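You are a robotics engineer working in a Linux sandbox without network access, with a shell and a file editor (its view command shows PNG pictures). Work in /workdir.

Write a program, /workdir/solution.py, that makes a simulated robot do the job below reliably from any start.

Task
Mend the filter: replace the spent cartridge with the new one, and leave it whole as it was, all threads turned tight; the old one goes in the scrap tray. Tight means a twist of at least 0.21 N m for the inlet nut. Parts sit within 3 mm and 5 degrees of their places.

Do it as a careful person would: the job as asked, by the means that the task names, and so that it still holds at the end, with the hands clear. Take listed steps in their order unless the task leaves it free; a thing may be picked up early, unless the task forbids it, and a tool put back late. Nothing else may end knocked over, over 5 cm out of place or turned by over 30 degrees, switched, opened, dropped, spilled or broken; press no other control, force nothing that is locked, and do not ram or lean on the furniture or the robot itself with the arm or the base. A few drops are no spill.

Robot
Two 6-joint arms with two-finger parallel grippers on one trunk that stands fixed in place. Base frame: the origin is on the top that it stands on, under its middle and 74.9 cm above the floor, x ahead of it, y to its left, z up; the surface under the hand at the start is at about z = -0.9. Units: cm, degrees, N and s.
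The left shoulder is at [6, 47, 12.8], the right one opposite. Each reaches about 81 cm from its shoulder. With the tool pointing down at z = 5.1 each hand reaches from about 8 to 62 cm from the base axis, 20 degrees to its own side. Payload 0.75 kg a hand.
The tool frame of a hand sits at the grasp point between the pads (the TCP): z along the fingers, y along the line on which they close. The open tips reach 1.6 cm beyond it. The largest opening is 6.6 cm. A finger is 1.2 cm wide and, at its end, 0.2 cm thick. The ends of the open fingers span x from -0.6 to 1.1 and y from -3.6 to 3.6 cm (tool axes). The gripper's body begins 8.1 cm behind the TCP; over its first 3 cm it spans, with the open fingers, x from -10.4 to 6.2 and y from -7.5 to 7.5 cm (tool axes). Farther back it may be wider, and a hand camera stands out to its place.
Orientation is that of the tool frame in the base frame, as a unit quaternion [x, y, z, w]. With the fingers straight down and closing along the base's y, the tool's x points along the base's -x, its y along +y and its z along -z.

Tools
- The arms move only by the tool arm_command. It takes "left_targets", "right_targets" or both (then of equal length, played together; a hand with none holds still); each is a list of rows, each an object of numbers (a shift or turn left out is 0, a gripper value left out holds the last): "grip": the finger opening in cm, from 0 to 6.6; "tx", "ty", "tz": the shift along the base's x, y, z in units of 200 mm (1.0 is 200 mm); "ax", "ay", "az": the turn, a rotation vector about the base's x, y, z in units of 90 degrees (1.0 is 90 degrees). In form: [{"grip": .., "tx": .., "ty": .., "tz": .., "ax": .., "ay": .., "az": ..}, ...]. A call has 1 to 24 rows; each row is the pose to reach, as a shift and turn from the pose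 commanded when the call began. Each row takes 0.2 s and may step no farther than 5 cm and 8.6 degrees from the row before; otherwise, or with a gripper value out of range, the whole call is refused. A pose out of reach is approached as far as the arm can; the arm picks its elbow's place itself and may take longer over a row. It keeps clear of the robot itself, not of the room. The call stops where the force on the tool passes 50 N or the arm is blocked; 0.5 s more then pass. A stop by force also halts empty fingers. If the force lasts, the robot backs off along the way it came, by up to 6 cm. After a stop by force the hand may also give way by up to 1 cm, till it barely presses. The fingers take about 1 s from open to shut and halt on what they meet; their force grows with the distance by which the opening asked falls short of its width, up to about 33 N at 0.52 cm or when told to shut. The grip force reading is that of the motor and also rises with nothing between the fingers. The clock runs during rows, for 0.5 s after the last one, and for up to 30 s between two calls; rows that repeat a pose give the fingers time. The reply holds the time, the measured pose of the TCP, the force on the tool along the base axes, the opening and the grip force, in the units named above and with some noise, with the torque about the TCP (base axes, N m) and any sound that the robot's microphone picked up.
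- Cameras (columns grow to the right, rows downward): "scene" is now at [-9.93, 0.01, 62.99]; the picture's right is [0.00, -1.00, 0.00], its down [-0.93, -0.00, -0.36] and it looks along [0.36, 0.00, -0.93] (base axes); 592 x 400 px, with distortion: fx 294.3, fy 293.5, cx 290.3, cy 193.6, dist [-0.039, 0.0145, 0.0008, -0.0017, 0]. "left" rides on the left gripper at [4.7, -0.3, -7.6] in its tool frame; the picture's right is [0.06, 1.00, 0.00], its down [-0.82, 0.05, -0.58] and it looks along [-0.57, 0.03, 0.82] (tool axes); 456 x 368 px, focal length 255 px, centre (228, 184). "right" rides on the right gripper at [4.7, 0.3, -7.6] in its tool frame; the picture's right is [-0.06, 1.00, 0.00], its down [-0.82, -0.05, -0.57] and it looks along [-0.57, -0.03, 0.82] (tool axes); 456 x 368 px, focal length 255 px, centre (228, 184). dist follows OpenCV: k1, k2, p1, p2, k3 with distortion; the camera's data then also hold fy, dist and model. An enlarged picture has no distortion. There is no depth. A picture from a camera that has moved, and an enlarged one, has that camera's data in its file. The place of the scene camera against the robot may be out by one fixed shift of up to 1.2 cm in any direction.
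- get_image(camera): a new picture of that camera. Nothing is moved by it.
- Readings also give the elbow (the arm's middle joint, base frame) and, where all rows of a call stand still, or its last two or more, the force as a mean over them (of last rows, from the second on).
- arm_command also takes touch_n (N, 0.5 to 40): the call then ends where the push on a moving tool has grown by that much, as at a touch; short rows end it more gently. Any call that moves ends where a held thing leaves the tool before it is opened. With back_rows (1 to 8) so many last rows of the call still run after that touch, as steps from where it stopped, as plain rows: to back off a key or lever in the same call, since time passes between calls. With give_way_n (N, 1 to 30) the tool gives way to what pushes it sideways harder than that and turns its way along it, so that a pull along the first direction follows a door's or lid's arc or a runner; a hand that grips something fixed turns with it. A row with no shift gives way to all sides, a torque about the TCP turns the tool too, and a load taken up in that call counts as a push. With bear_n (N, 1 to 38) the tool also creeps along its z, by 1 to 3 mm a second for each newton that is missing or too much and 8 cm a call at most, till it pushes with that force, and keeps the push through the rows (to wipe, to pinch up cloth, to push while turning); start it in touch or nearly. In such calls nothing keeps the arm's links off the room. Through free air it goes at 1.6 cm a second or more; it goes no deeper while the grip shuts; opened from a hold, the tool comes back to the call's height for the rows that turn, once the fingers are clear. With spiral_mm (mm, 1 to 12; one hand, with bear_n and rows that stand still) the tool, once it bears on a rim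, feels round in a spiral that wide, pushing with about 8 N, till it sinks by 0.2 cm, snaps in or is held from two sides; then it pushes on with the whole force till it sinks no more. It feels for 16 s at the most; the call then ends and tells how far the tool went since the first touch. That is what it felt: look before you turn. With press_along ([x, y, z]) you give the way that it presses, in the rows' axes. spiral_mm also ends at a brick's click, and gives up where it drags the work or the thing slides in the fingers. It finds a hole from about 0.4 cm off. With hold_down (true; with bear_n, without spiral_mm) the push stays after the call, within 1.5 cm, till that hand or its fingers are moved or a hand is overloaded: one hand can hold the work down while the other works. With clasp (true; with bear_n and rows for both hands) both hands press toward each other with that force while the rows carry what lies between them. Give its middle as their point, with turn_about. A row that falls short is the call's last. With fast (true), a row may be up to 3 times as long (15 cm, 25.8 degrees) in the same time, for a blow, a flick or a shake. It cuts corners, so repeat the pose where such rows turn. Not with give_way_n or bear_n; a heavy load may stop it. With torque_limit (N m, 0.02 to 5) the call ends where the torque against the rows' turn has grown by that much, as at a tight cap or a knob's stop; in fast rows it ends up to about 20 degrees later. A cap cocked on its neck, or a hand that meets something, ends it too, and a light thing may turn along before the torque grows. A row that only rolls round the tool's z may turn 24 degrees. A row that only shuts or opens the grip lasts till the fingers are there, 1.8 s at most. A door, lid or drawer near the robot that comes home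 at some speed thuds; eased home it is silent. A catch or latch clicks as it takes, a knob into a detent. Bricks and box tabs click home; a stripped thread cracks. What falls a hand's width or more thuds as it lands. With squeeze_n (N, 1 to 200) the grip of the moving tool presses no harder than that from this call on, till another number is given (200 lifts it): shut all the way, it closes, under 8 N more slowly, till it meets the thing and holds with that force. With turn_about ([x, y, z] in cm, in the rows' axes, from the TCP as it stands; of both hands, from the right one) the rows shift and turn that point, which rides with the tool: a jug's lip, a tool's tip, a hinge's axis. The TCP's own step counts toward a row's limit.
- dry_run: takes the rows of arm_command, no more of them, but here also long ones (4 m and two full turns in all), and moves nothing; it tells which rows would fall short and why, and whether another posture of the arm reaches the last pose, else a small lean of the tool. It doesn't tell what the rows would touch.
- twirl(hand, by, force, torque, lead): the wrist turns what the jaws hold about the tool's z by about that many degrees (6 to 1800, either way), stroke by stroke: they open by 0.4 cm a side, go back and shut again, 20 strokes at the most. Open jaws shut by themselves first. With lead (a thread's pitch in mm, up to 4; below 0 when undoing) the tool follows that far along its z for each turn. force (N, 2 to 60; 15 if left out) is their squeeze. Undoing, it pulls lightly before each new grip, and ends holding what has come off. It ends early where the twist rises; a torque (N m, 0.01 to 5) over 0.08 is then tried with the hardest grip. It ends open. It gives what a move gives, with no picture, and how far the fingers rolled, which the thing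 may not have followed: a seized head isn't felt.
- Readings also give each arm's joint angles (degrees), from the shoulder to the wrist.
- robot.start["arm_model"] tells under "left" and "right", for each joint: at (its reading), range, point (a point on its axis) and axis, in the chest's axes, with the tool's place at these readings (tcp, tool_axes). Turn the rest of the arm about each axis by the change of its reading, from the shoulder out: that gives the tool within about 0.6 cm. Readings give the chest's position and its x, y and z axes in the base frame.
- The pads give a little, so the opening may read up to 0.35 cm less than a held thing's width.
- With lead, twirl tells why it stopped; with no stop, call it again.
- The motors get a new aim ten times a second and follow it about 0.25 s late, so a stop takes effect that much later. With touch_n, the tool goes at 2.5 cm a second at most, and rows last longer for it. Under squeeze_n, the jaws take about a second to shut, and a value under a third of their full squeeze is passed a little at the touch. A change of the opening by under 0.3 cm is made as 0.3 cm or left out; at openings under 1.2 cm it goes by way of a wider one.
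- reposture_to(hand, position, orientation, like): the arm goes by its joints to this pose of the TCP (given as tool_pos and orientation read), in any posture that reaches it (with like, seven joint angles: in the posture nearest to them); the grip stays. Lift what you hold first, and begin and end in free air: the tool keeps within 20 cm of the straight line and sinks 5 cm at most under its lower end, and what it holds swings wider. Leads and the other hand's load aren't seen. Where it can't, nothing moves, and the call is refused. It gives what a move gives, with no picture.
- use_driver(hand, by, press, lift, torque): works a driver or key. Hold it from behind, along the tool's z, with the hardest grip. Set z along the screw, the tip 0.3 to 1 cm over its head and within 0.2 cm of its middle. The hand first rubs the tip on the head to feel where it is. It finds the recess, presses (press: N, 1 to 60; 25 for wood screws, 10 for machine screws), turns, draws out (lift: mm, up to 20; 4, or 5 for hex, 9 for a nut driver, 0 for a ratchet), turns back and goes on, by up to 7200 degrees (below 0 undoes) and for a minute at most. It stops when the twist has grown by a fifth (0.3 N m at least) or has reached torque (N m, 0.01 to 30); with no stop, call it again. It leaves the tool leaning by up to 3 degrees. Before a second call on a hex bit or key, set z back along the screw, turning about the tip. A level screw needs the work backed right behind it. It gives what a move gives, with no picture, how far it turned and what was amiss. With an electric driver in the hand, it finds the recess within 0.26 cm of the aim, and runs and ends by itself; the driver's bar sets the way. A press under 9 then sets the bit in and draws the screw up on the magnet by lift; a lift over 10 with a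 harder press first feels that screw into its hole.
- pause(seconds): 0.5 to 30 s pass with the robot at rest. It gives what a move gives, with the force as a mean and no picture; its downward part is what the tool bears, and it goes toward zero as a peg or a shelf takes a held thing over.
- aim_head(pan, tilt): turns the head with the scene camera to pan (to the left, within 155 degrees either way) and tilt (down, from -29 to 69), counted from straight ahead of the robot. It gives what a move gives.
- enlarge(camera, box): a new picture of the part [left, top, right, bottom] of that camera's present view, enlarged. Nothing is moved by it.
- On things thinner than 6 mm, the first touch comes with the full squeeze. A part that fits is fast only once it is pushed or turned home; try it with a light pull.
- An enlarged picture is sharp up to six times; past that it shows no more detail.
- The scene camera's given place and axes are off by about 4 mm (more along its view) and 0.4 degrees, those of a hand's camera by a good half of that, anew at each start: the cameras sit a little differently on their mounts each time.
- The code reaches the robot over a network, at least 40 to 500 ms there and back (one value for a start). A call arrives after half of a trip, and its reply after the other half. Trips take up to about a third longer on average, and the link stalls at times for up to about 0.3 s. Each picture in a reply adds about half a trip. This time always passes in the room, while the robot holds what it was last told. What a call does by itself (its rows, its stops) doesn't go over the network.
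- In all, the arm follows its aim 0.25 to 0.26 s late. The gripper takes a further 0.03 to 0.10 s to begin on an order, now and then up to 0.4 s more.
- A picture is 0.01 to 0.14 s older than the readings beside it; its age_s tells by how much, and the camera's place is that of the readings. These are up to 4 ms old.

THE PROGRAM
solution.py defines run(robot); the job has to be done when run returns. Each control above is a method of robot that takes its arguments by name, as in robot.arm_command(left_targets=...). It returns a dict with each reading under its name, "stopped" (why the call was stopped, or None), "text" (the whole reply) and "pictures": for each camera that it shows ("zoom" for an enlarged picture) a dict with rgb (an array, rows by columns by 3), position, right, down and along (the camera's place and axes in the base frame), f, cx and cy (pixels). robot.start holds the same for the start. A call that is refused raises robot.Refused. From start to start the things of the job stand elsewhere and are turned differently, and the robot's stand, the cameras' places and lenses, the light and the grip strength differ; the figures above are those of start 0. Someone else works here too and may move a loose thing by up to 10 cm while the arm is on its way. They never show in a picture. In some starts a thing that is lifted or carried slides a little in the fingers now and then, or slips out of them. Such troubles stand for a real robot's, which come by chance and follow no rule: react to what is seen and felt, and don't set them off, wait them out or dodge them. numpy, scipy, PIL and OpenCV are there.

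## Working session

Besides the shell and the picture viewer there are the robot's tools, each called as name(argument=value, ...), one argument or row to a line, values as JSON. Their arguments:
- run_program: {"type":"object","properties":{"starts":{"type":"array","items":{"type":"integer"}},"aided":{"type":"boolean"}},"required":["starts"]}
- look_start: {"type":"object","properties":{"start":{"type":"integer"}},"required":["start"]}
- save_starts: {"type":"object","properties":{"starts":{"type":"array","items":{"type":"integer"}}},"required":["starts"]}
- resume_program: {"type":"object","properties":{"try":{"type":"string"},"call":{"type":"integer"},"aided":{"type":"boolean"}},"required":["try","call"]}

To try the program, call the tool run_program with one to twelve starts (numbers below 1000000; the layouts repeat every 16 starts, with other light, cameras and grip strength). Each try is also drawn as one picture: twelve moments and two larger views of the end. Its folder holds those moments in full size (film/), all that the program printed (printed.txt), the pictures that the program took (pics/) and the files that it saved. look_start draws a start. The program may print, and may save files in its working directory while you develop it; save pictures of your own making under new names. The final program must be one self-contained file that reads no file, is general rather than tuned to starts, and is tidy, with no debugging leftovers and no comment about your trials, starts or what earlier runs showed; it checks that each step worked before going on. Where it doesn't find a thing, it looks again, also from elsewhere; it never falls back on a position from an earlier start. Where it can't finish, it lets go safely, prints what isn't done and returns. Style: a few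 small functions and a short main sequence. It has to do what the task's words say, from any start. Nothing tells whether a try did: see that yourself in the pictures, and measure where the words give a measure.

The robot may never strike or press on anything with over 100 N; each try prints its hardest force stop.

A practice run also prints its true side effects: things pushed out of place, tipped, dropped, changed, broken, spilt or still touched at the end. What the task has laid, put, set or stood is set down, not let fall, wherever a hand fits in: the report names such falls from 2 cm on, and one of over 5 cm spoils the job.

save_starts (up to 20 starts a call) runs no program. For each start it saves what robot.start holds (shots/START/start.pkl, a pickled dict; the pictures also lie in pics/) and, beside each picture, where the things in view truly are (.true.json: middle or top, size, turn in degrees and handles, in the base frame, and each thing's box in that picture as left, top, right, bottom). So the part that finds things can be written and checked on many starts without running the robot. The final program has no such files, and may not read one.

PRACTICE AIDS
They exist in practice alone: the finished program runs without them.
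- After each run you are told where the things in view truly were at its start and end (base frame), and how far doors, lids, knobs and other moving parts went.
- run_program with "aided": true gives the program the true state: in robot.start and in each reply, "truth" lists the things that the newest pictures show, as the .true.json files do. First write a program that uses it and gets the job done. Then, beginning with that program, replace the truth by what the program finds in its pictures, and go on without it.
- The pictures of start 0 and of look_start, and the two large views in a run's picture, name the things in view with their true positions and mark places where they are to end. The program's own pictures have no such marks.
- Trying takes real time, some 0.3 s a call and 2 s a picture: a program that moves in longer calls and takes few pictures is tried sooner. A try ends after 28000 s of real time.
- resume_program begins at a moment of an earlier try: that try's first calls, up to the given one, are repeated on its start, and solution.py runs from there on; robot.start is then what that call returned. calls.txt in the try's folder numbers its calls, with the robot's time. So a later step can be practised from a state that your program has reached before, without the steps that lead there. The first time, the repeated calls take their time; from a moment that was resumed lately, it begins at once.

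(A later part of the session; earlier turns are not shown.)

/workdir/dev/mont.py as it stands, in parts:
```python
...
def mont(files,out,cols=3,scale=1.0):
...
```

```bash
cd /workdir && ls && ls dev runs && cat dev/a_base.py dev/b_arm.py dev/c_pic.py dev/devlog.py dev/e5.py
```

```text
dev
pics
runs
shots
solution.py
start0
dev:
a_base.py
b_arm.py
c_pic.py
devlog.py
e1.py
e2.py
e3.py
e4.py
e5.py
fit1.py
kin.py
lib0.py
mast.py
mont.py
proj.py
sfm.py
sfm_007_start0.pkl
sfm_007_start11.pkl
sfm_007_start16.pkl
sfm_007_start2.pkl

runs:
002_start0
003_start0
004_start0
005_start0
006_start0
007_start0
007_start11
007_start16
007_start2
008_start0
008_start16
009_start0
010_start0
010_start16
011_start0
012_start0
013_start17
013_start18
013_start19
013_start20
013_start21
013_start22
013_start23
013_start24
014_start17
014_start20
014_start23
014_start24
014_start25
014_start26
014_start27
014_start28
014_start29
014_start30
014_start31
"""Replaces the spent cartridge of the filter and puts the filter together again."""
import cv2
import numpy as np
from scipy import ndimage
from scipy.optimize import least_squares
from scipy.spatial.transform import Rotation

UP = np.array([0.0, 0.0, 1.0])
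OPEN = 6.6        # widest opening of the fingers
TIP = 1.6         # how far the fingertips reach beyond the TCP
JOINTS = [0, 1, 3, 4, 5, 6]   # the joints that an arm really has


class Trouble(Exception):
    """A step that cannot be finished."""


def turn(vector):
    """Rotation matrix of a rotation vector in degrees."""
    return cv2.Rodrigues(np.radians(np.asarray(vector, float)))[0]


def turn_of(matrix):
    """Rotation vector in degrees of a rotation matrix."""
    return Rotation.from_matrix(matrix).as_rotvec(degrees=True)


def norm(vector):
    return np.linalg.norm(vector, axis=-1)


# ---------------------------------------------------------------- the arms

class Arm:
    """One arm, with its joint offsets and its joint friction made up for.

    A pose is [x, y, z, roll, tilt, lean]: the true place of the TCP, the hand's turn about the
    vertical from the line shoulder-TCP, and its tilts from straight down, forward and sideways.
    """

    def __init__(self, robot, name):
        self.robot, self.name = robot, name
        model = robot.start["arm_model"][name]
        chest = np.array(robot.start["chest position"])
        self.zero = np.array(model["at"])[JOINTS]
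        self.points = np.array(model["point"])[JOINTS] + chest
        self.axes = np.array(model["axis"])[JOINTS]
        self.axes /= norm(self.axes)[:, None]
        self.tool = (np.array(model["tcp"]) + chest,
                     Rotation.from_matrix(np.array(model["tool_axes"]).T).as_matrix())
        self.shoulder = self.points[1]
        self.side = np.sign(self.shoulder[1])
        self.errors = np.zeros(12)    # joint offsets, then shift and turn of the camera on its mount
        self.play = np.array([0.18, 0.78, 0.45, 0.2, 0.22, 0.22])   # lag of each joint by friction
        self.bias = np.array([0, -0.9, -0.2, 0, 0, 0])   # lag of each joint by weight
        self.way = np.zeros(6)        # the way that each joint last moved
        self.read(robot.start)
        self.sync()

    def forward(self, joints):
        """Place and axes of the tool, and the Jacobian, at these joint angles."""
        R, shift, axes, points = np.eye(3), np.zeros(3), [], []
        for axis, point, angle in zip(self.axes, self.points, joints - self.zero):
            axes.append(R @ axis)
            points.append(R @ point + shift)
            R = R @ turn(axis * angle)
            shift = points[-1] - R @ point
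        place, axes = R @ self.tool[0] + shift, np.array(axes)
        return place, R @ self.tool[1], np.vstack([np.radians(np.cross(axes, place - points)).T, axes.T])

    def inverse(self, place, R, joints):
        for _ in range(30):
            now, R_now, jacobian = self.forward(joints)
            miss = np.r_[place - now, turn_of(R @ R_now.T)]
            if np.abs(miss).max() < 1e-3:
                return joints
            step = np.linalg.lstsq(jacobian, miss, rcond=1e-4)[0]
            joints = joints + step / max(1, np.abs(step).max() / 20)
        raise Trouble(f"the {self.name} hand cannot reach {np.round(place, 1)}")

    def correct(self, joints, place, R, offsets):
        """Where a frame on the hand truly is, from where it is read."""
        read, R_read, _ = self.forward(joints)
        true, R_true, _ = self.forward(joints + offsets)
        change = R_true @ R_read.T
        return true + change @ (place - read), change @ R

    def heading(self, place):
        return np.degrees(np.arctan2(place[1] - self.shoulder[1], place[0] - self.shoulder[0]))

    def axes_at(self, pose):
        return turn(UP * (self.heading(pose) + pose[3])) @ turn([0, 180 - pose[4], 0]) @ turn([pose[5], 0, 0])

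    def read(self, reply):
        self.reply = reply
        self.joints = np.array(reply[self.name + "_joint angles"])[JOINTS]
        self.width = reply[self.name + "_grip_width"]
        self.reading = (np.array(reply[self.name + "_tool_pos"]),
                        Rotation.from_quat(reply[self.name + "_orientation"]).as_matrix())

    def frame(self):
        """True place and axes of the tool."""
        return self.correct(self.joints, *self.reading, self.errors[:6])

    def where(self):
        """True pose of the tool."""
        place, R = self.frame()
        a, b, c = Rotation.from_matrix(R @ turn([0, 180, 0])).as_euler("ZYX", degrees=True)
        return np.r_[place, (a - self.heading(place) + 180) % 360 - 180, -b, -c]

    def sync(self):
        """Takes the present reading as the commanded pose."""
        self.aim, self.wanted, self.pose = self.reading, self.joints, self.where()

    def send(self, joint_rows, grip=None, **options):
        """Commands rows of joint angles; tells whether they ran to their end."""
        for first in range(0, len(joint_rows), 24):
            rows = []
            for joints in joint_rows[first:first + 24]:
                place, R, _ = self.forward(joints)
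                step = np.r_[(place - self.aim[0]) / 20, turn_of(R @ self.aim[1].T) / 90]
                rows.append(dict(zip(("tx", "ty", "tz", "ax", "ay", "az"), map(float, step))))
            if grip is not None:
                rows[0]["grip"] = float(grip)
            self.read(self.robot.arm_command(**{self.name + "_targets": rows}, **options))
            if self.reply["stopped"]:
                self.sync()
                return False
            self.aim = place, R
        return True

    def joints_for(self, pose):
        offsets = self.errors[:6]
        return self.inverse(pose[:3], self.axes_at(pose), self.wanted + offsets) - offsets

    def learn(self):
        """Updates the lags from how far the arm came to rest from where it should, in free air."""
        lag = np.clip(self.wanted - self.inverse(*self.reading, self.joints), -1.5, 1.5)
        self.bias += 0.5 * lag
        self.play = np.clip(self.play + 0.15 * lag * self.way, 0.1, 1.6)

    def move(self, *poses, step=2.0, free=True, grip=None):
        """Goes along straight lines through the poses, leading each joint by its friction."""
        rows = []
        for pose in between([self.pose, *poses], step):
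            joints = self.joints_for(pose)
            self.way = np.clip(self.way + (joints - self.wanted) / 0.12, -1, 1)
            self.wanted, self.pose = joints, pose
            rows.append(joints + self.bias + self.way * self.play)
        if not self.send(rows, grip):
            raise Trouble(f"the {self.name} arm met something: {self.reply['stopped']}")
        if free:
            self.learn()

    def settle(self, within=0.06, tries=8):
        """Comes at the pose anew, as from above, until the tool rests this close to it."""
        lower = self.joints_for(self.pose - np.eye(6)[2]) - self.wanted
        for _ in range(tries):
            miss = self.frame()[0] - self.pose[:3]
            if norm(miss[:2]) < within and abs(miss[2]) < 2.5 * within:
                return
            self.way = np.where(lower < 0, -1.0, 1.0)
            end = self.wanted + self.bias + self.way * self.play
            back = [2 * self.play + 0.6] * 2 + [0.7, 0.35, 0]
            self.send([end - self.way * amount for amount in back])
            self.learn()

    def grip(self, width):
        self.read(self.robot.arm_command(**{self.name + "_targets": [{"grip": float(width)}]}))
        return self.width

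    def park(self):
        """Takes the hand up and to its own side, out of the scene camera's way."""
        inward = (self.shoulder - self.pose[:3])[:2]
        first = np.r_[self.pose[:2] + 5 * inward / norm(inward), max(self.pose[2], min(self.pose[2] + 4, 33)), self.pose[3:]]
        pose = np.array([27, 42 * self.side, 33, 0, 0, 0.0])
        self.move(first, pose, step=3)
        R = self.axes_at(pose)
        self.read(self.robot.reposture_to(
            hand=self.name, position=pose[:3].tolist(), orientation=Rotation.from_matrix(R).as_quat().tolist(),
            like=self.reply[self.name + "_joint angles"]))
        self.sync()
        self.aim, self.way = (pose[:3], R), np.zeros(6)


def between(poses, step):
    """Poses along straight lines, at most a step or 5 degrees apart, slowing down at the end."""
    out = []
    for a, b in zip(poses, poses[1:]):
        a, b = np.asarray(a, float), np.asarray(b, float)
        angle = norm(b[3:] - a[3:]) + 3 * norm(b[:2] - a[:2]) * 0.6
        count = int(max(norm(b[:3] - a[:3]) / step, angle / 6)) + 1
        out += [a + (b - a) * i / count for i in range(1, count + 1)]
    before = out[-2] if len(out) > 1 else np.asarray(poses[0], float)
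    return out[:-1] + [before + (out[-1] - before) * part for part in (0.6, 0.87, 1)]


# ---------------------------------------------------------------- pictures

class Picture:
    """A picture with its camera's true place; that of a hand camera follows the arm's calibration."""

    def __init__(self, data, arm=None):
        self.rgb = data["rgb"].astype(np.float32)
        self.focal = np.array([data["f"], data.get("fy", data["f"])])
        self.centre = np.array([data["cx"], data["cy"]]) - 0.5
        self.dist = data.get("dist", np.zeros(5))
        axes = np.column_stack([data["right"], data["down"], data["along"]])
        self.place, self.axes = self.given = np.array(data["position"]), Rotation.from_matrix(axes).as_matrix()
        self.arm = arm
        if arm:
            self.joints = arm.joints
            self.calibrate(arm.errors)

    def calibrate(self, errors):
        place, R = self.arm.correct(self.joints, *self.given, errors[:6])
        self.place, self.axes = place + R @ errors[6:9], R @ turn(errors[9:12])

    def pixels(self, points):
        local = (points - self.place) @ self.axes
        flat = local[..., :2] / np.maximum(local[..., 2:], 1e-3)
        x, y = np.clip(flat[..., 0], -2, 2), np.clip(flat[..., 1], -2, 2)
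        k1, k2, p1, p2, k3 = self.dist
        r2 = x * x + y * y
        radial = 1 + r2 * (k1 + r2 * (k2 + r2 * k3))
        bent = np.stack([x * radial + 2 * p1 * x * y + p2 * (r2 + 2 * x * x),
                         y * radial + 2 * p2 * x * y + p1 * (r2 + 2 * y * y)], -1)
        return bent * self.focal + self.centre

    def shows(self, points):
        pixels = self.pixels(points)
        return ((pixels > 1) & (pixels < np.array(self.rgb.shape[1::-1]) - 2)).all(-1)

    def colours(self, points):
        """The colours seen at a grid of points."""
        pixels = self.pixels(points).astype(np.float32)
        return cv2.remap(self.rgb, pixels, None, cv2.INTER_CUBIC, borderMode=cv2.BORDER_REPLICATE)


def snap(arm, point=None, radius=None):
    """A picture of the hand camera, enlarged on a ball round the point if that is given."""
    if point is None:
        return Picture(arm.robot.get_image(camera=arm.name)["pictures"][arm.name], arm)
    return Picture(arm.robot.enlarge(camera=arm.name, box=point)["pictures"]["zoom"], arm)


import pickle
np.set_printoptions(precision=2, suppress=True, linewidth=170)
def truth(r,name):
    for t in r.get('truth',[]):
        if t['name']==name: return t
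class Spy:
    def __init__(s,robot):
        s._r=robot; s.start=robot.start; s.Refused=robot.Refused; s.log=[]; s.truth={}
        for t in robot.start.get('truth',[]): s.truth[t['name']]=t
    def __getattr__(s,name):
        f=getattr(s._r,name)
        def g(**kw):
            r=f(**kw)
            for t in r.get('truth',[]): s.truth[t['name']]=t
            s.log.append((name,kw,{k:(v if k!='pictures' else {c:{a:b for a,b in p.items() if a!='rgb'} for c,p in v.items()}) for k,v in r.items() if k!='text'}))
            return r
        return g
    def save(s):
        pickle.dump(({k:v for k,v in s.start.items() if k!='pictures'},s.log),open('log.pkl','wb'))
def run(robot):
    robot=Spy(robot)
    try:
        arms=[Arm(robot,n) for n in ('left','right')]
        for a in arms: a.park()
        r=robot.aim_head(pan=0,tilt=69)
        robot.get_image(camera='scene')
        n=np.array(robot.truth['inlet nut']['centre']); top=n+[0,0,1.2]
        robot.enlarge(camera='scene',box=[140,80,440,300])
        arm=arms[0] if n[1]>0 else arms[1]; s=arm.side
        arm.move([12,28*s,28,0,0,0],[*(top+[0,0,8]),0,0,0])
        snap(arm)
        for d,roll,tilt,lean in (((0,0,8),0,0,0),((0,0,3),0,0,0),((0,2,4),0,20,0),((0,-2,4),0,-18,0),((0,1,5),50,0,0),((0,1,5),-50,0,0),((0,0,4),0,0,15),((0,0,4),0,0,-15),((3,4,7),0,0,0),((-2,4,7),0,0,0),((0,8,5),0,0,0)):
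            arm.move([*(top+np.array(d)*[1,s,1]),roll,tilt,lean]); e0=arm.where()-arm.pose
            if False:
                k=len(robot.log); arm.settle()
            p=snap(arm); uv=p.pixels(top); w=255*4/norm(top-p.place)
            robot.enlarge(camera=arm.name,box=[float(v) for v in (max(0,uv[0]-w),max(0,uv[1]-w*.8),min(456,uv[0]+w),min(368,uv[1]+w*.8))])
    finally: robot.save()
```

View /workdir/start0/pics/000_scene.png

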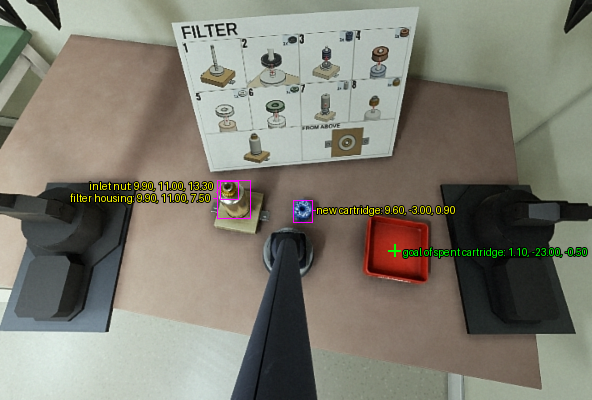

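```bash
cd /workdir && cat dev/mont.py; ls runs/014_start17/pics | head -80; cat runs/014_start17/printed.txt | head; python3 - <<'E'
import glob
import os
fs=[]
for d in ['012_start0','014_start17','013_start18','013_start19','014_start20','013_start21','013_start22','014_start23','014_start24','014_start25','014_start26','014_start27','014_start28','014_start29','014_start30','014_start31']:
    f=sorted(glob.glob(f'runs/{d}/pics/*_scene.png'))
    fs.append(f[-1])
print(fs)
os.system('python3 dev/mont.py 3 1 '+' '.join(fs[:9])+' && cp pics/m.png pics/m1.png')
os.system('python3 dev/mont.py 3 1 '+' '.join(fs[9:])+' && cp pics/m.png pics/m2.png')
E
```

```text
import sys
from PIL import Image, ImageDraw
import os
def mont(files,out,cols=3,scale=1.0):
    ims=[Image.open(f).convert('RGB') for f in files]
    ims=[m.resize((int(m.width*scale),int(m.height*scale)),Image.LANCZOS) for m in ims]
    w=max(m.width for m in ims); h=max(m.height for m in ims)
    W=Image.new('RGB',(w*min(cols,len(ims)),h*((len(ims)+cols-1)//cols)))
    for i,m in enumerate(ims):
        ImageDraw.Draw(m).text((2,2),'/'.join(files[i].split('/')[-3::2])[:-4],fill=(255,255,0))
        W.paste(m,((i%cols)*w,(i//cols)*h))
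    W.save(out)
if __name__=='__main__':
    mont(sys.argv[3:],'/workdir/pics/m.png',int(sys.argv[1]),float(sys.argv[2]))
000_left.json
000_left.png
000_right.json
000_right.png
000_scene.json
000_scene.png
008_scene.json
008_scene.png
009_zoom.json
009_zoom.png
012_left.json
012_left.png
014_left.json
014_left.png
015_zoom.json
015_zoom.png
017_left.json
017_left.png
018_zoom.json
018_zoom.png
021_left.json
021_left.png
022_zoom.json
022_zoom.png
024_left.json
024_left.png
025_zoom.json
025_zoom.png
028_left.json
028_left.png
029_zoom.json
029_zoom.png
032_left.json
032_left.png
033_zoom.json
033_zoom.png
035_left.json
035_left.png
036_zoom.json
036_zoom.png
039_left.json
039_left.png
040_zoom.json
040_zoom.png
042_left.json
042_left.png
043_zoom.json
043_zoom.png
046_left.json
046_left.png
047_zoom.json
047_zoom.png
049_left.json
049_left.png
050_zoom.json
050_zoom.png
['runs/012_start0/pics/007_scene.png', 'runs/014_start17/pics/008_scene.png', 'runs/013_start18/pics/007_scene.png', 'runs/013_start19/pics/007_scene.png', 'runs/014_start20/pics/008_scene.png', 'runs/013_start21/pics/007_scene.png', 'runs/013_start22/pics/007_scene.png', 'runs/014_start23/pics/007_scene.png', 'runs/014_start24/pics/008_scene.png', 'runs/014_start25/pics/007_scene.png', 'runs/014_start26/pics/008_scene.png', 'runs/014_start27/pics/008_scene.png', 'runs/014_start28/pics/009_scene.png', 'runs/014_start29/pics/007_scene.png', 'runs/014_start30/pics/008_scene.png', 'runs/014_start31/pics/008_scene.png']
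```

View /workdir/pics/m1.png

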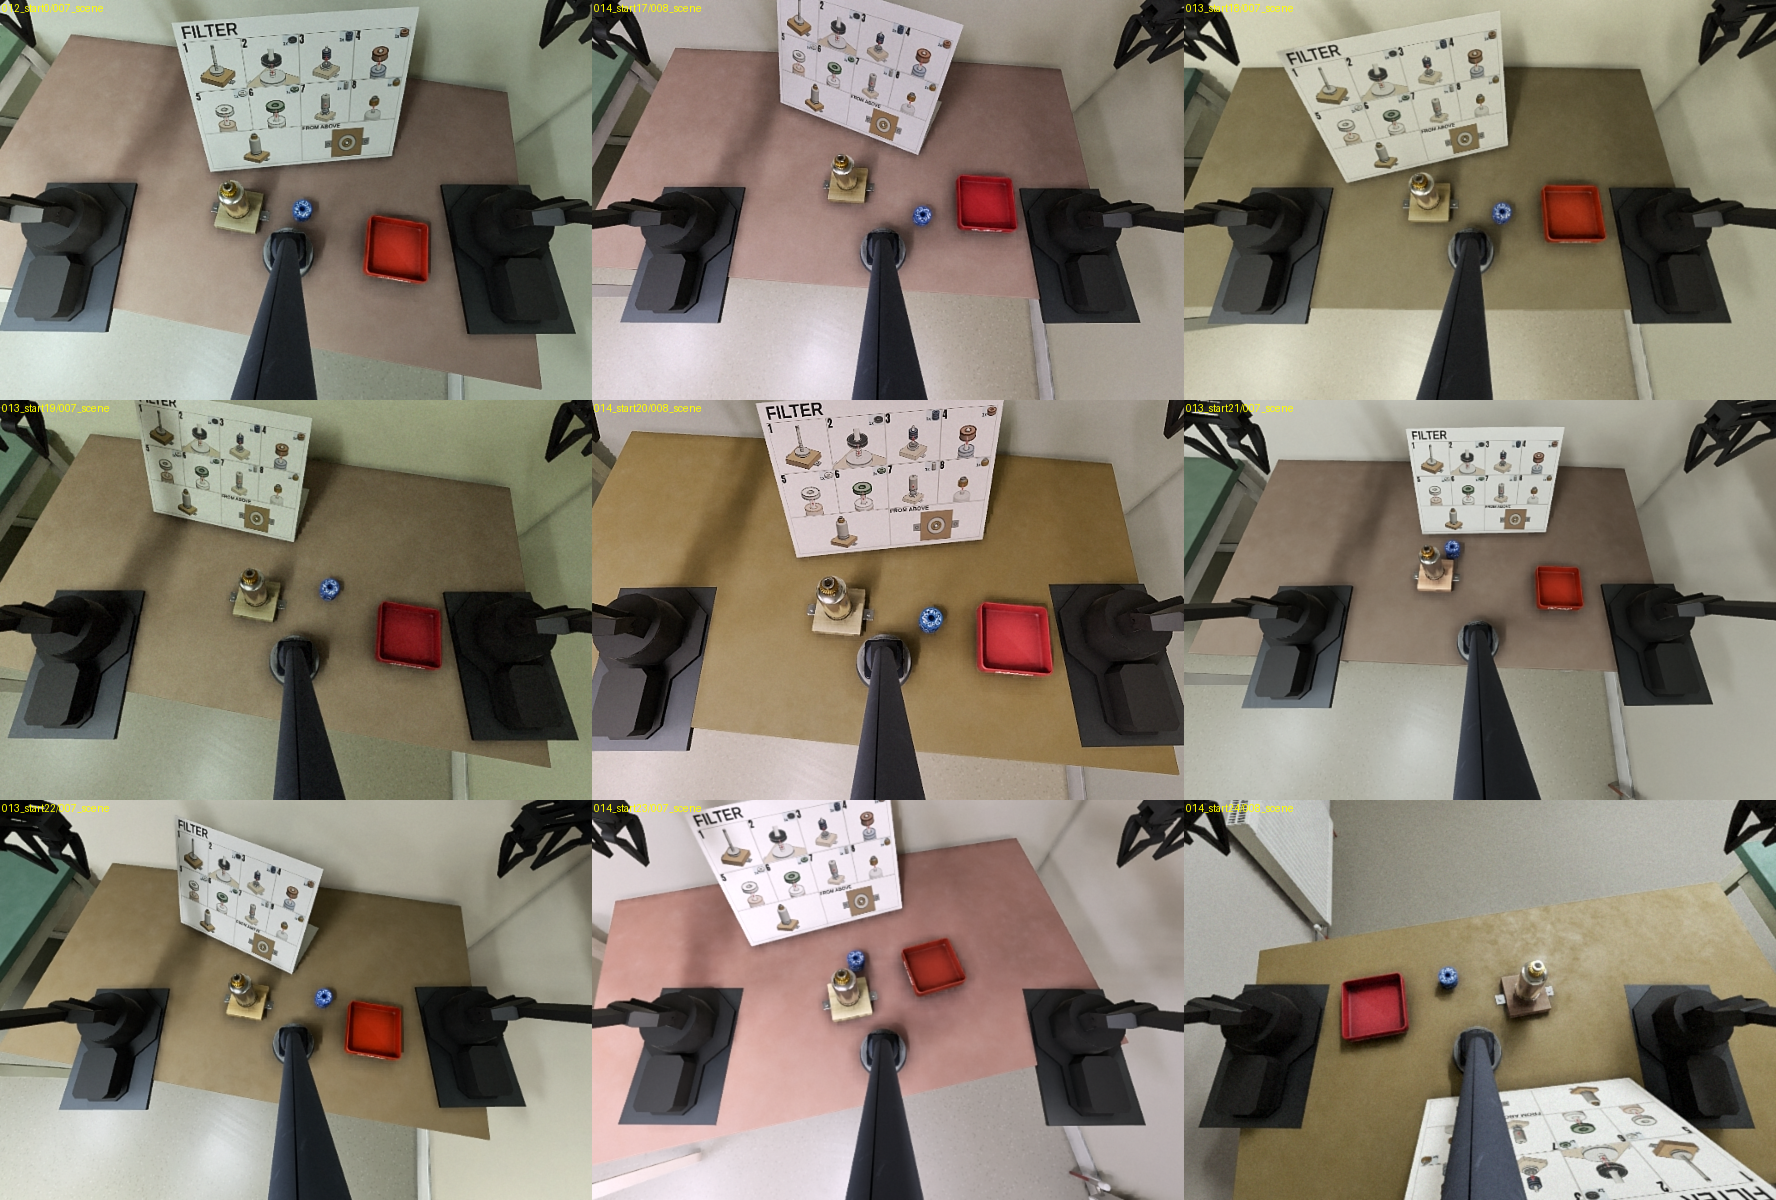

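View /workdir/pics/m2.png

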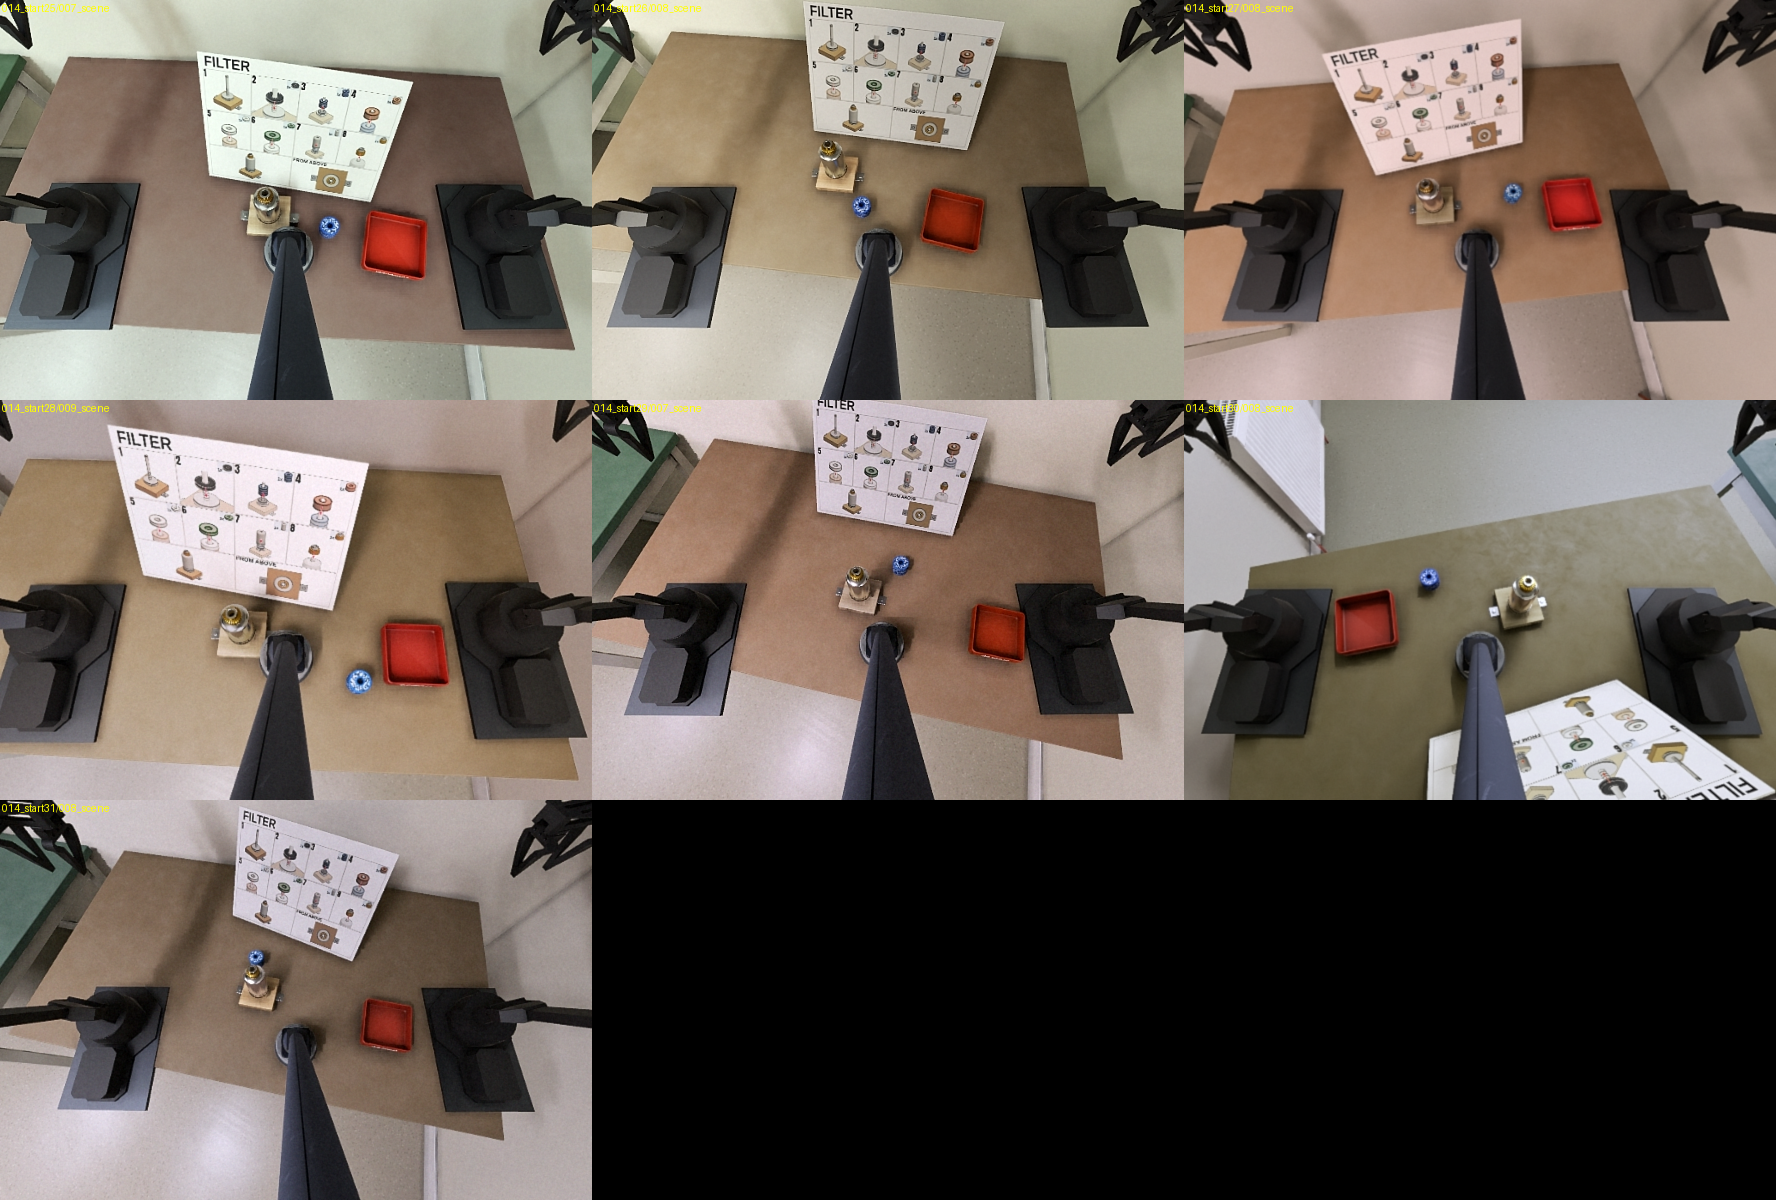

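```bash
cd /workdir && python3 dev/mont.py 4 1 $(ls runs/014_start17/pics/*.png | tail -22 | head -16) && cp pics/m.png pics/m1.png; ls runs/006_start0/pics; python3 dev/mont.py 4 1 $(ls runs/006_start0/pics/*.png | tail -12) && cp pics/m.png pics/m2.png
```

```text
035_right.json
035_right.png
037_left.json
037_left.png
039_right.json
039_right.png
041_left.json
041_left.png
046_left.json
046_left.png
049_left.json
049_left.png
051_left.json
051_left.png
054_left.json
054_left.png
056_right.json
056_right.png
058_right.json
058_right.png
061_right.json
061_right.png
062_left.json
062_left.png
068_left.json
068_left.png
071_left.json
071_left.png
072_zoom.json
072_zoom.png
073_zoom.json
073_zoom.png
```

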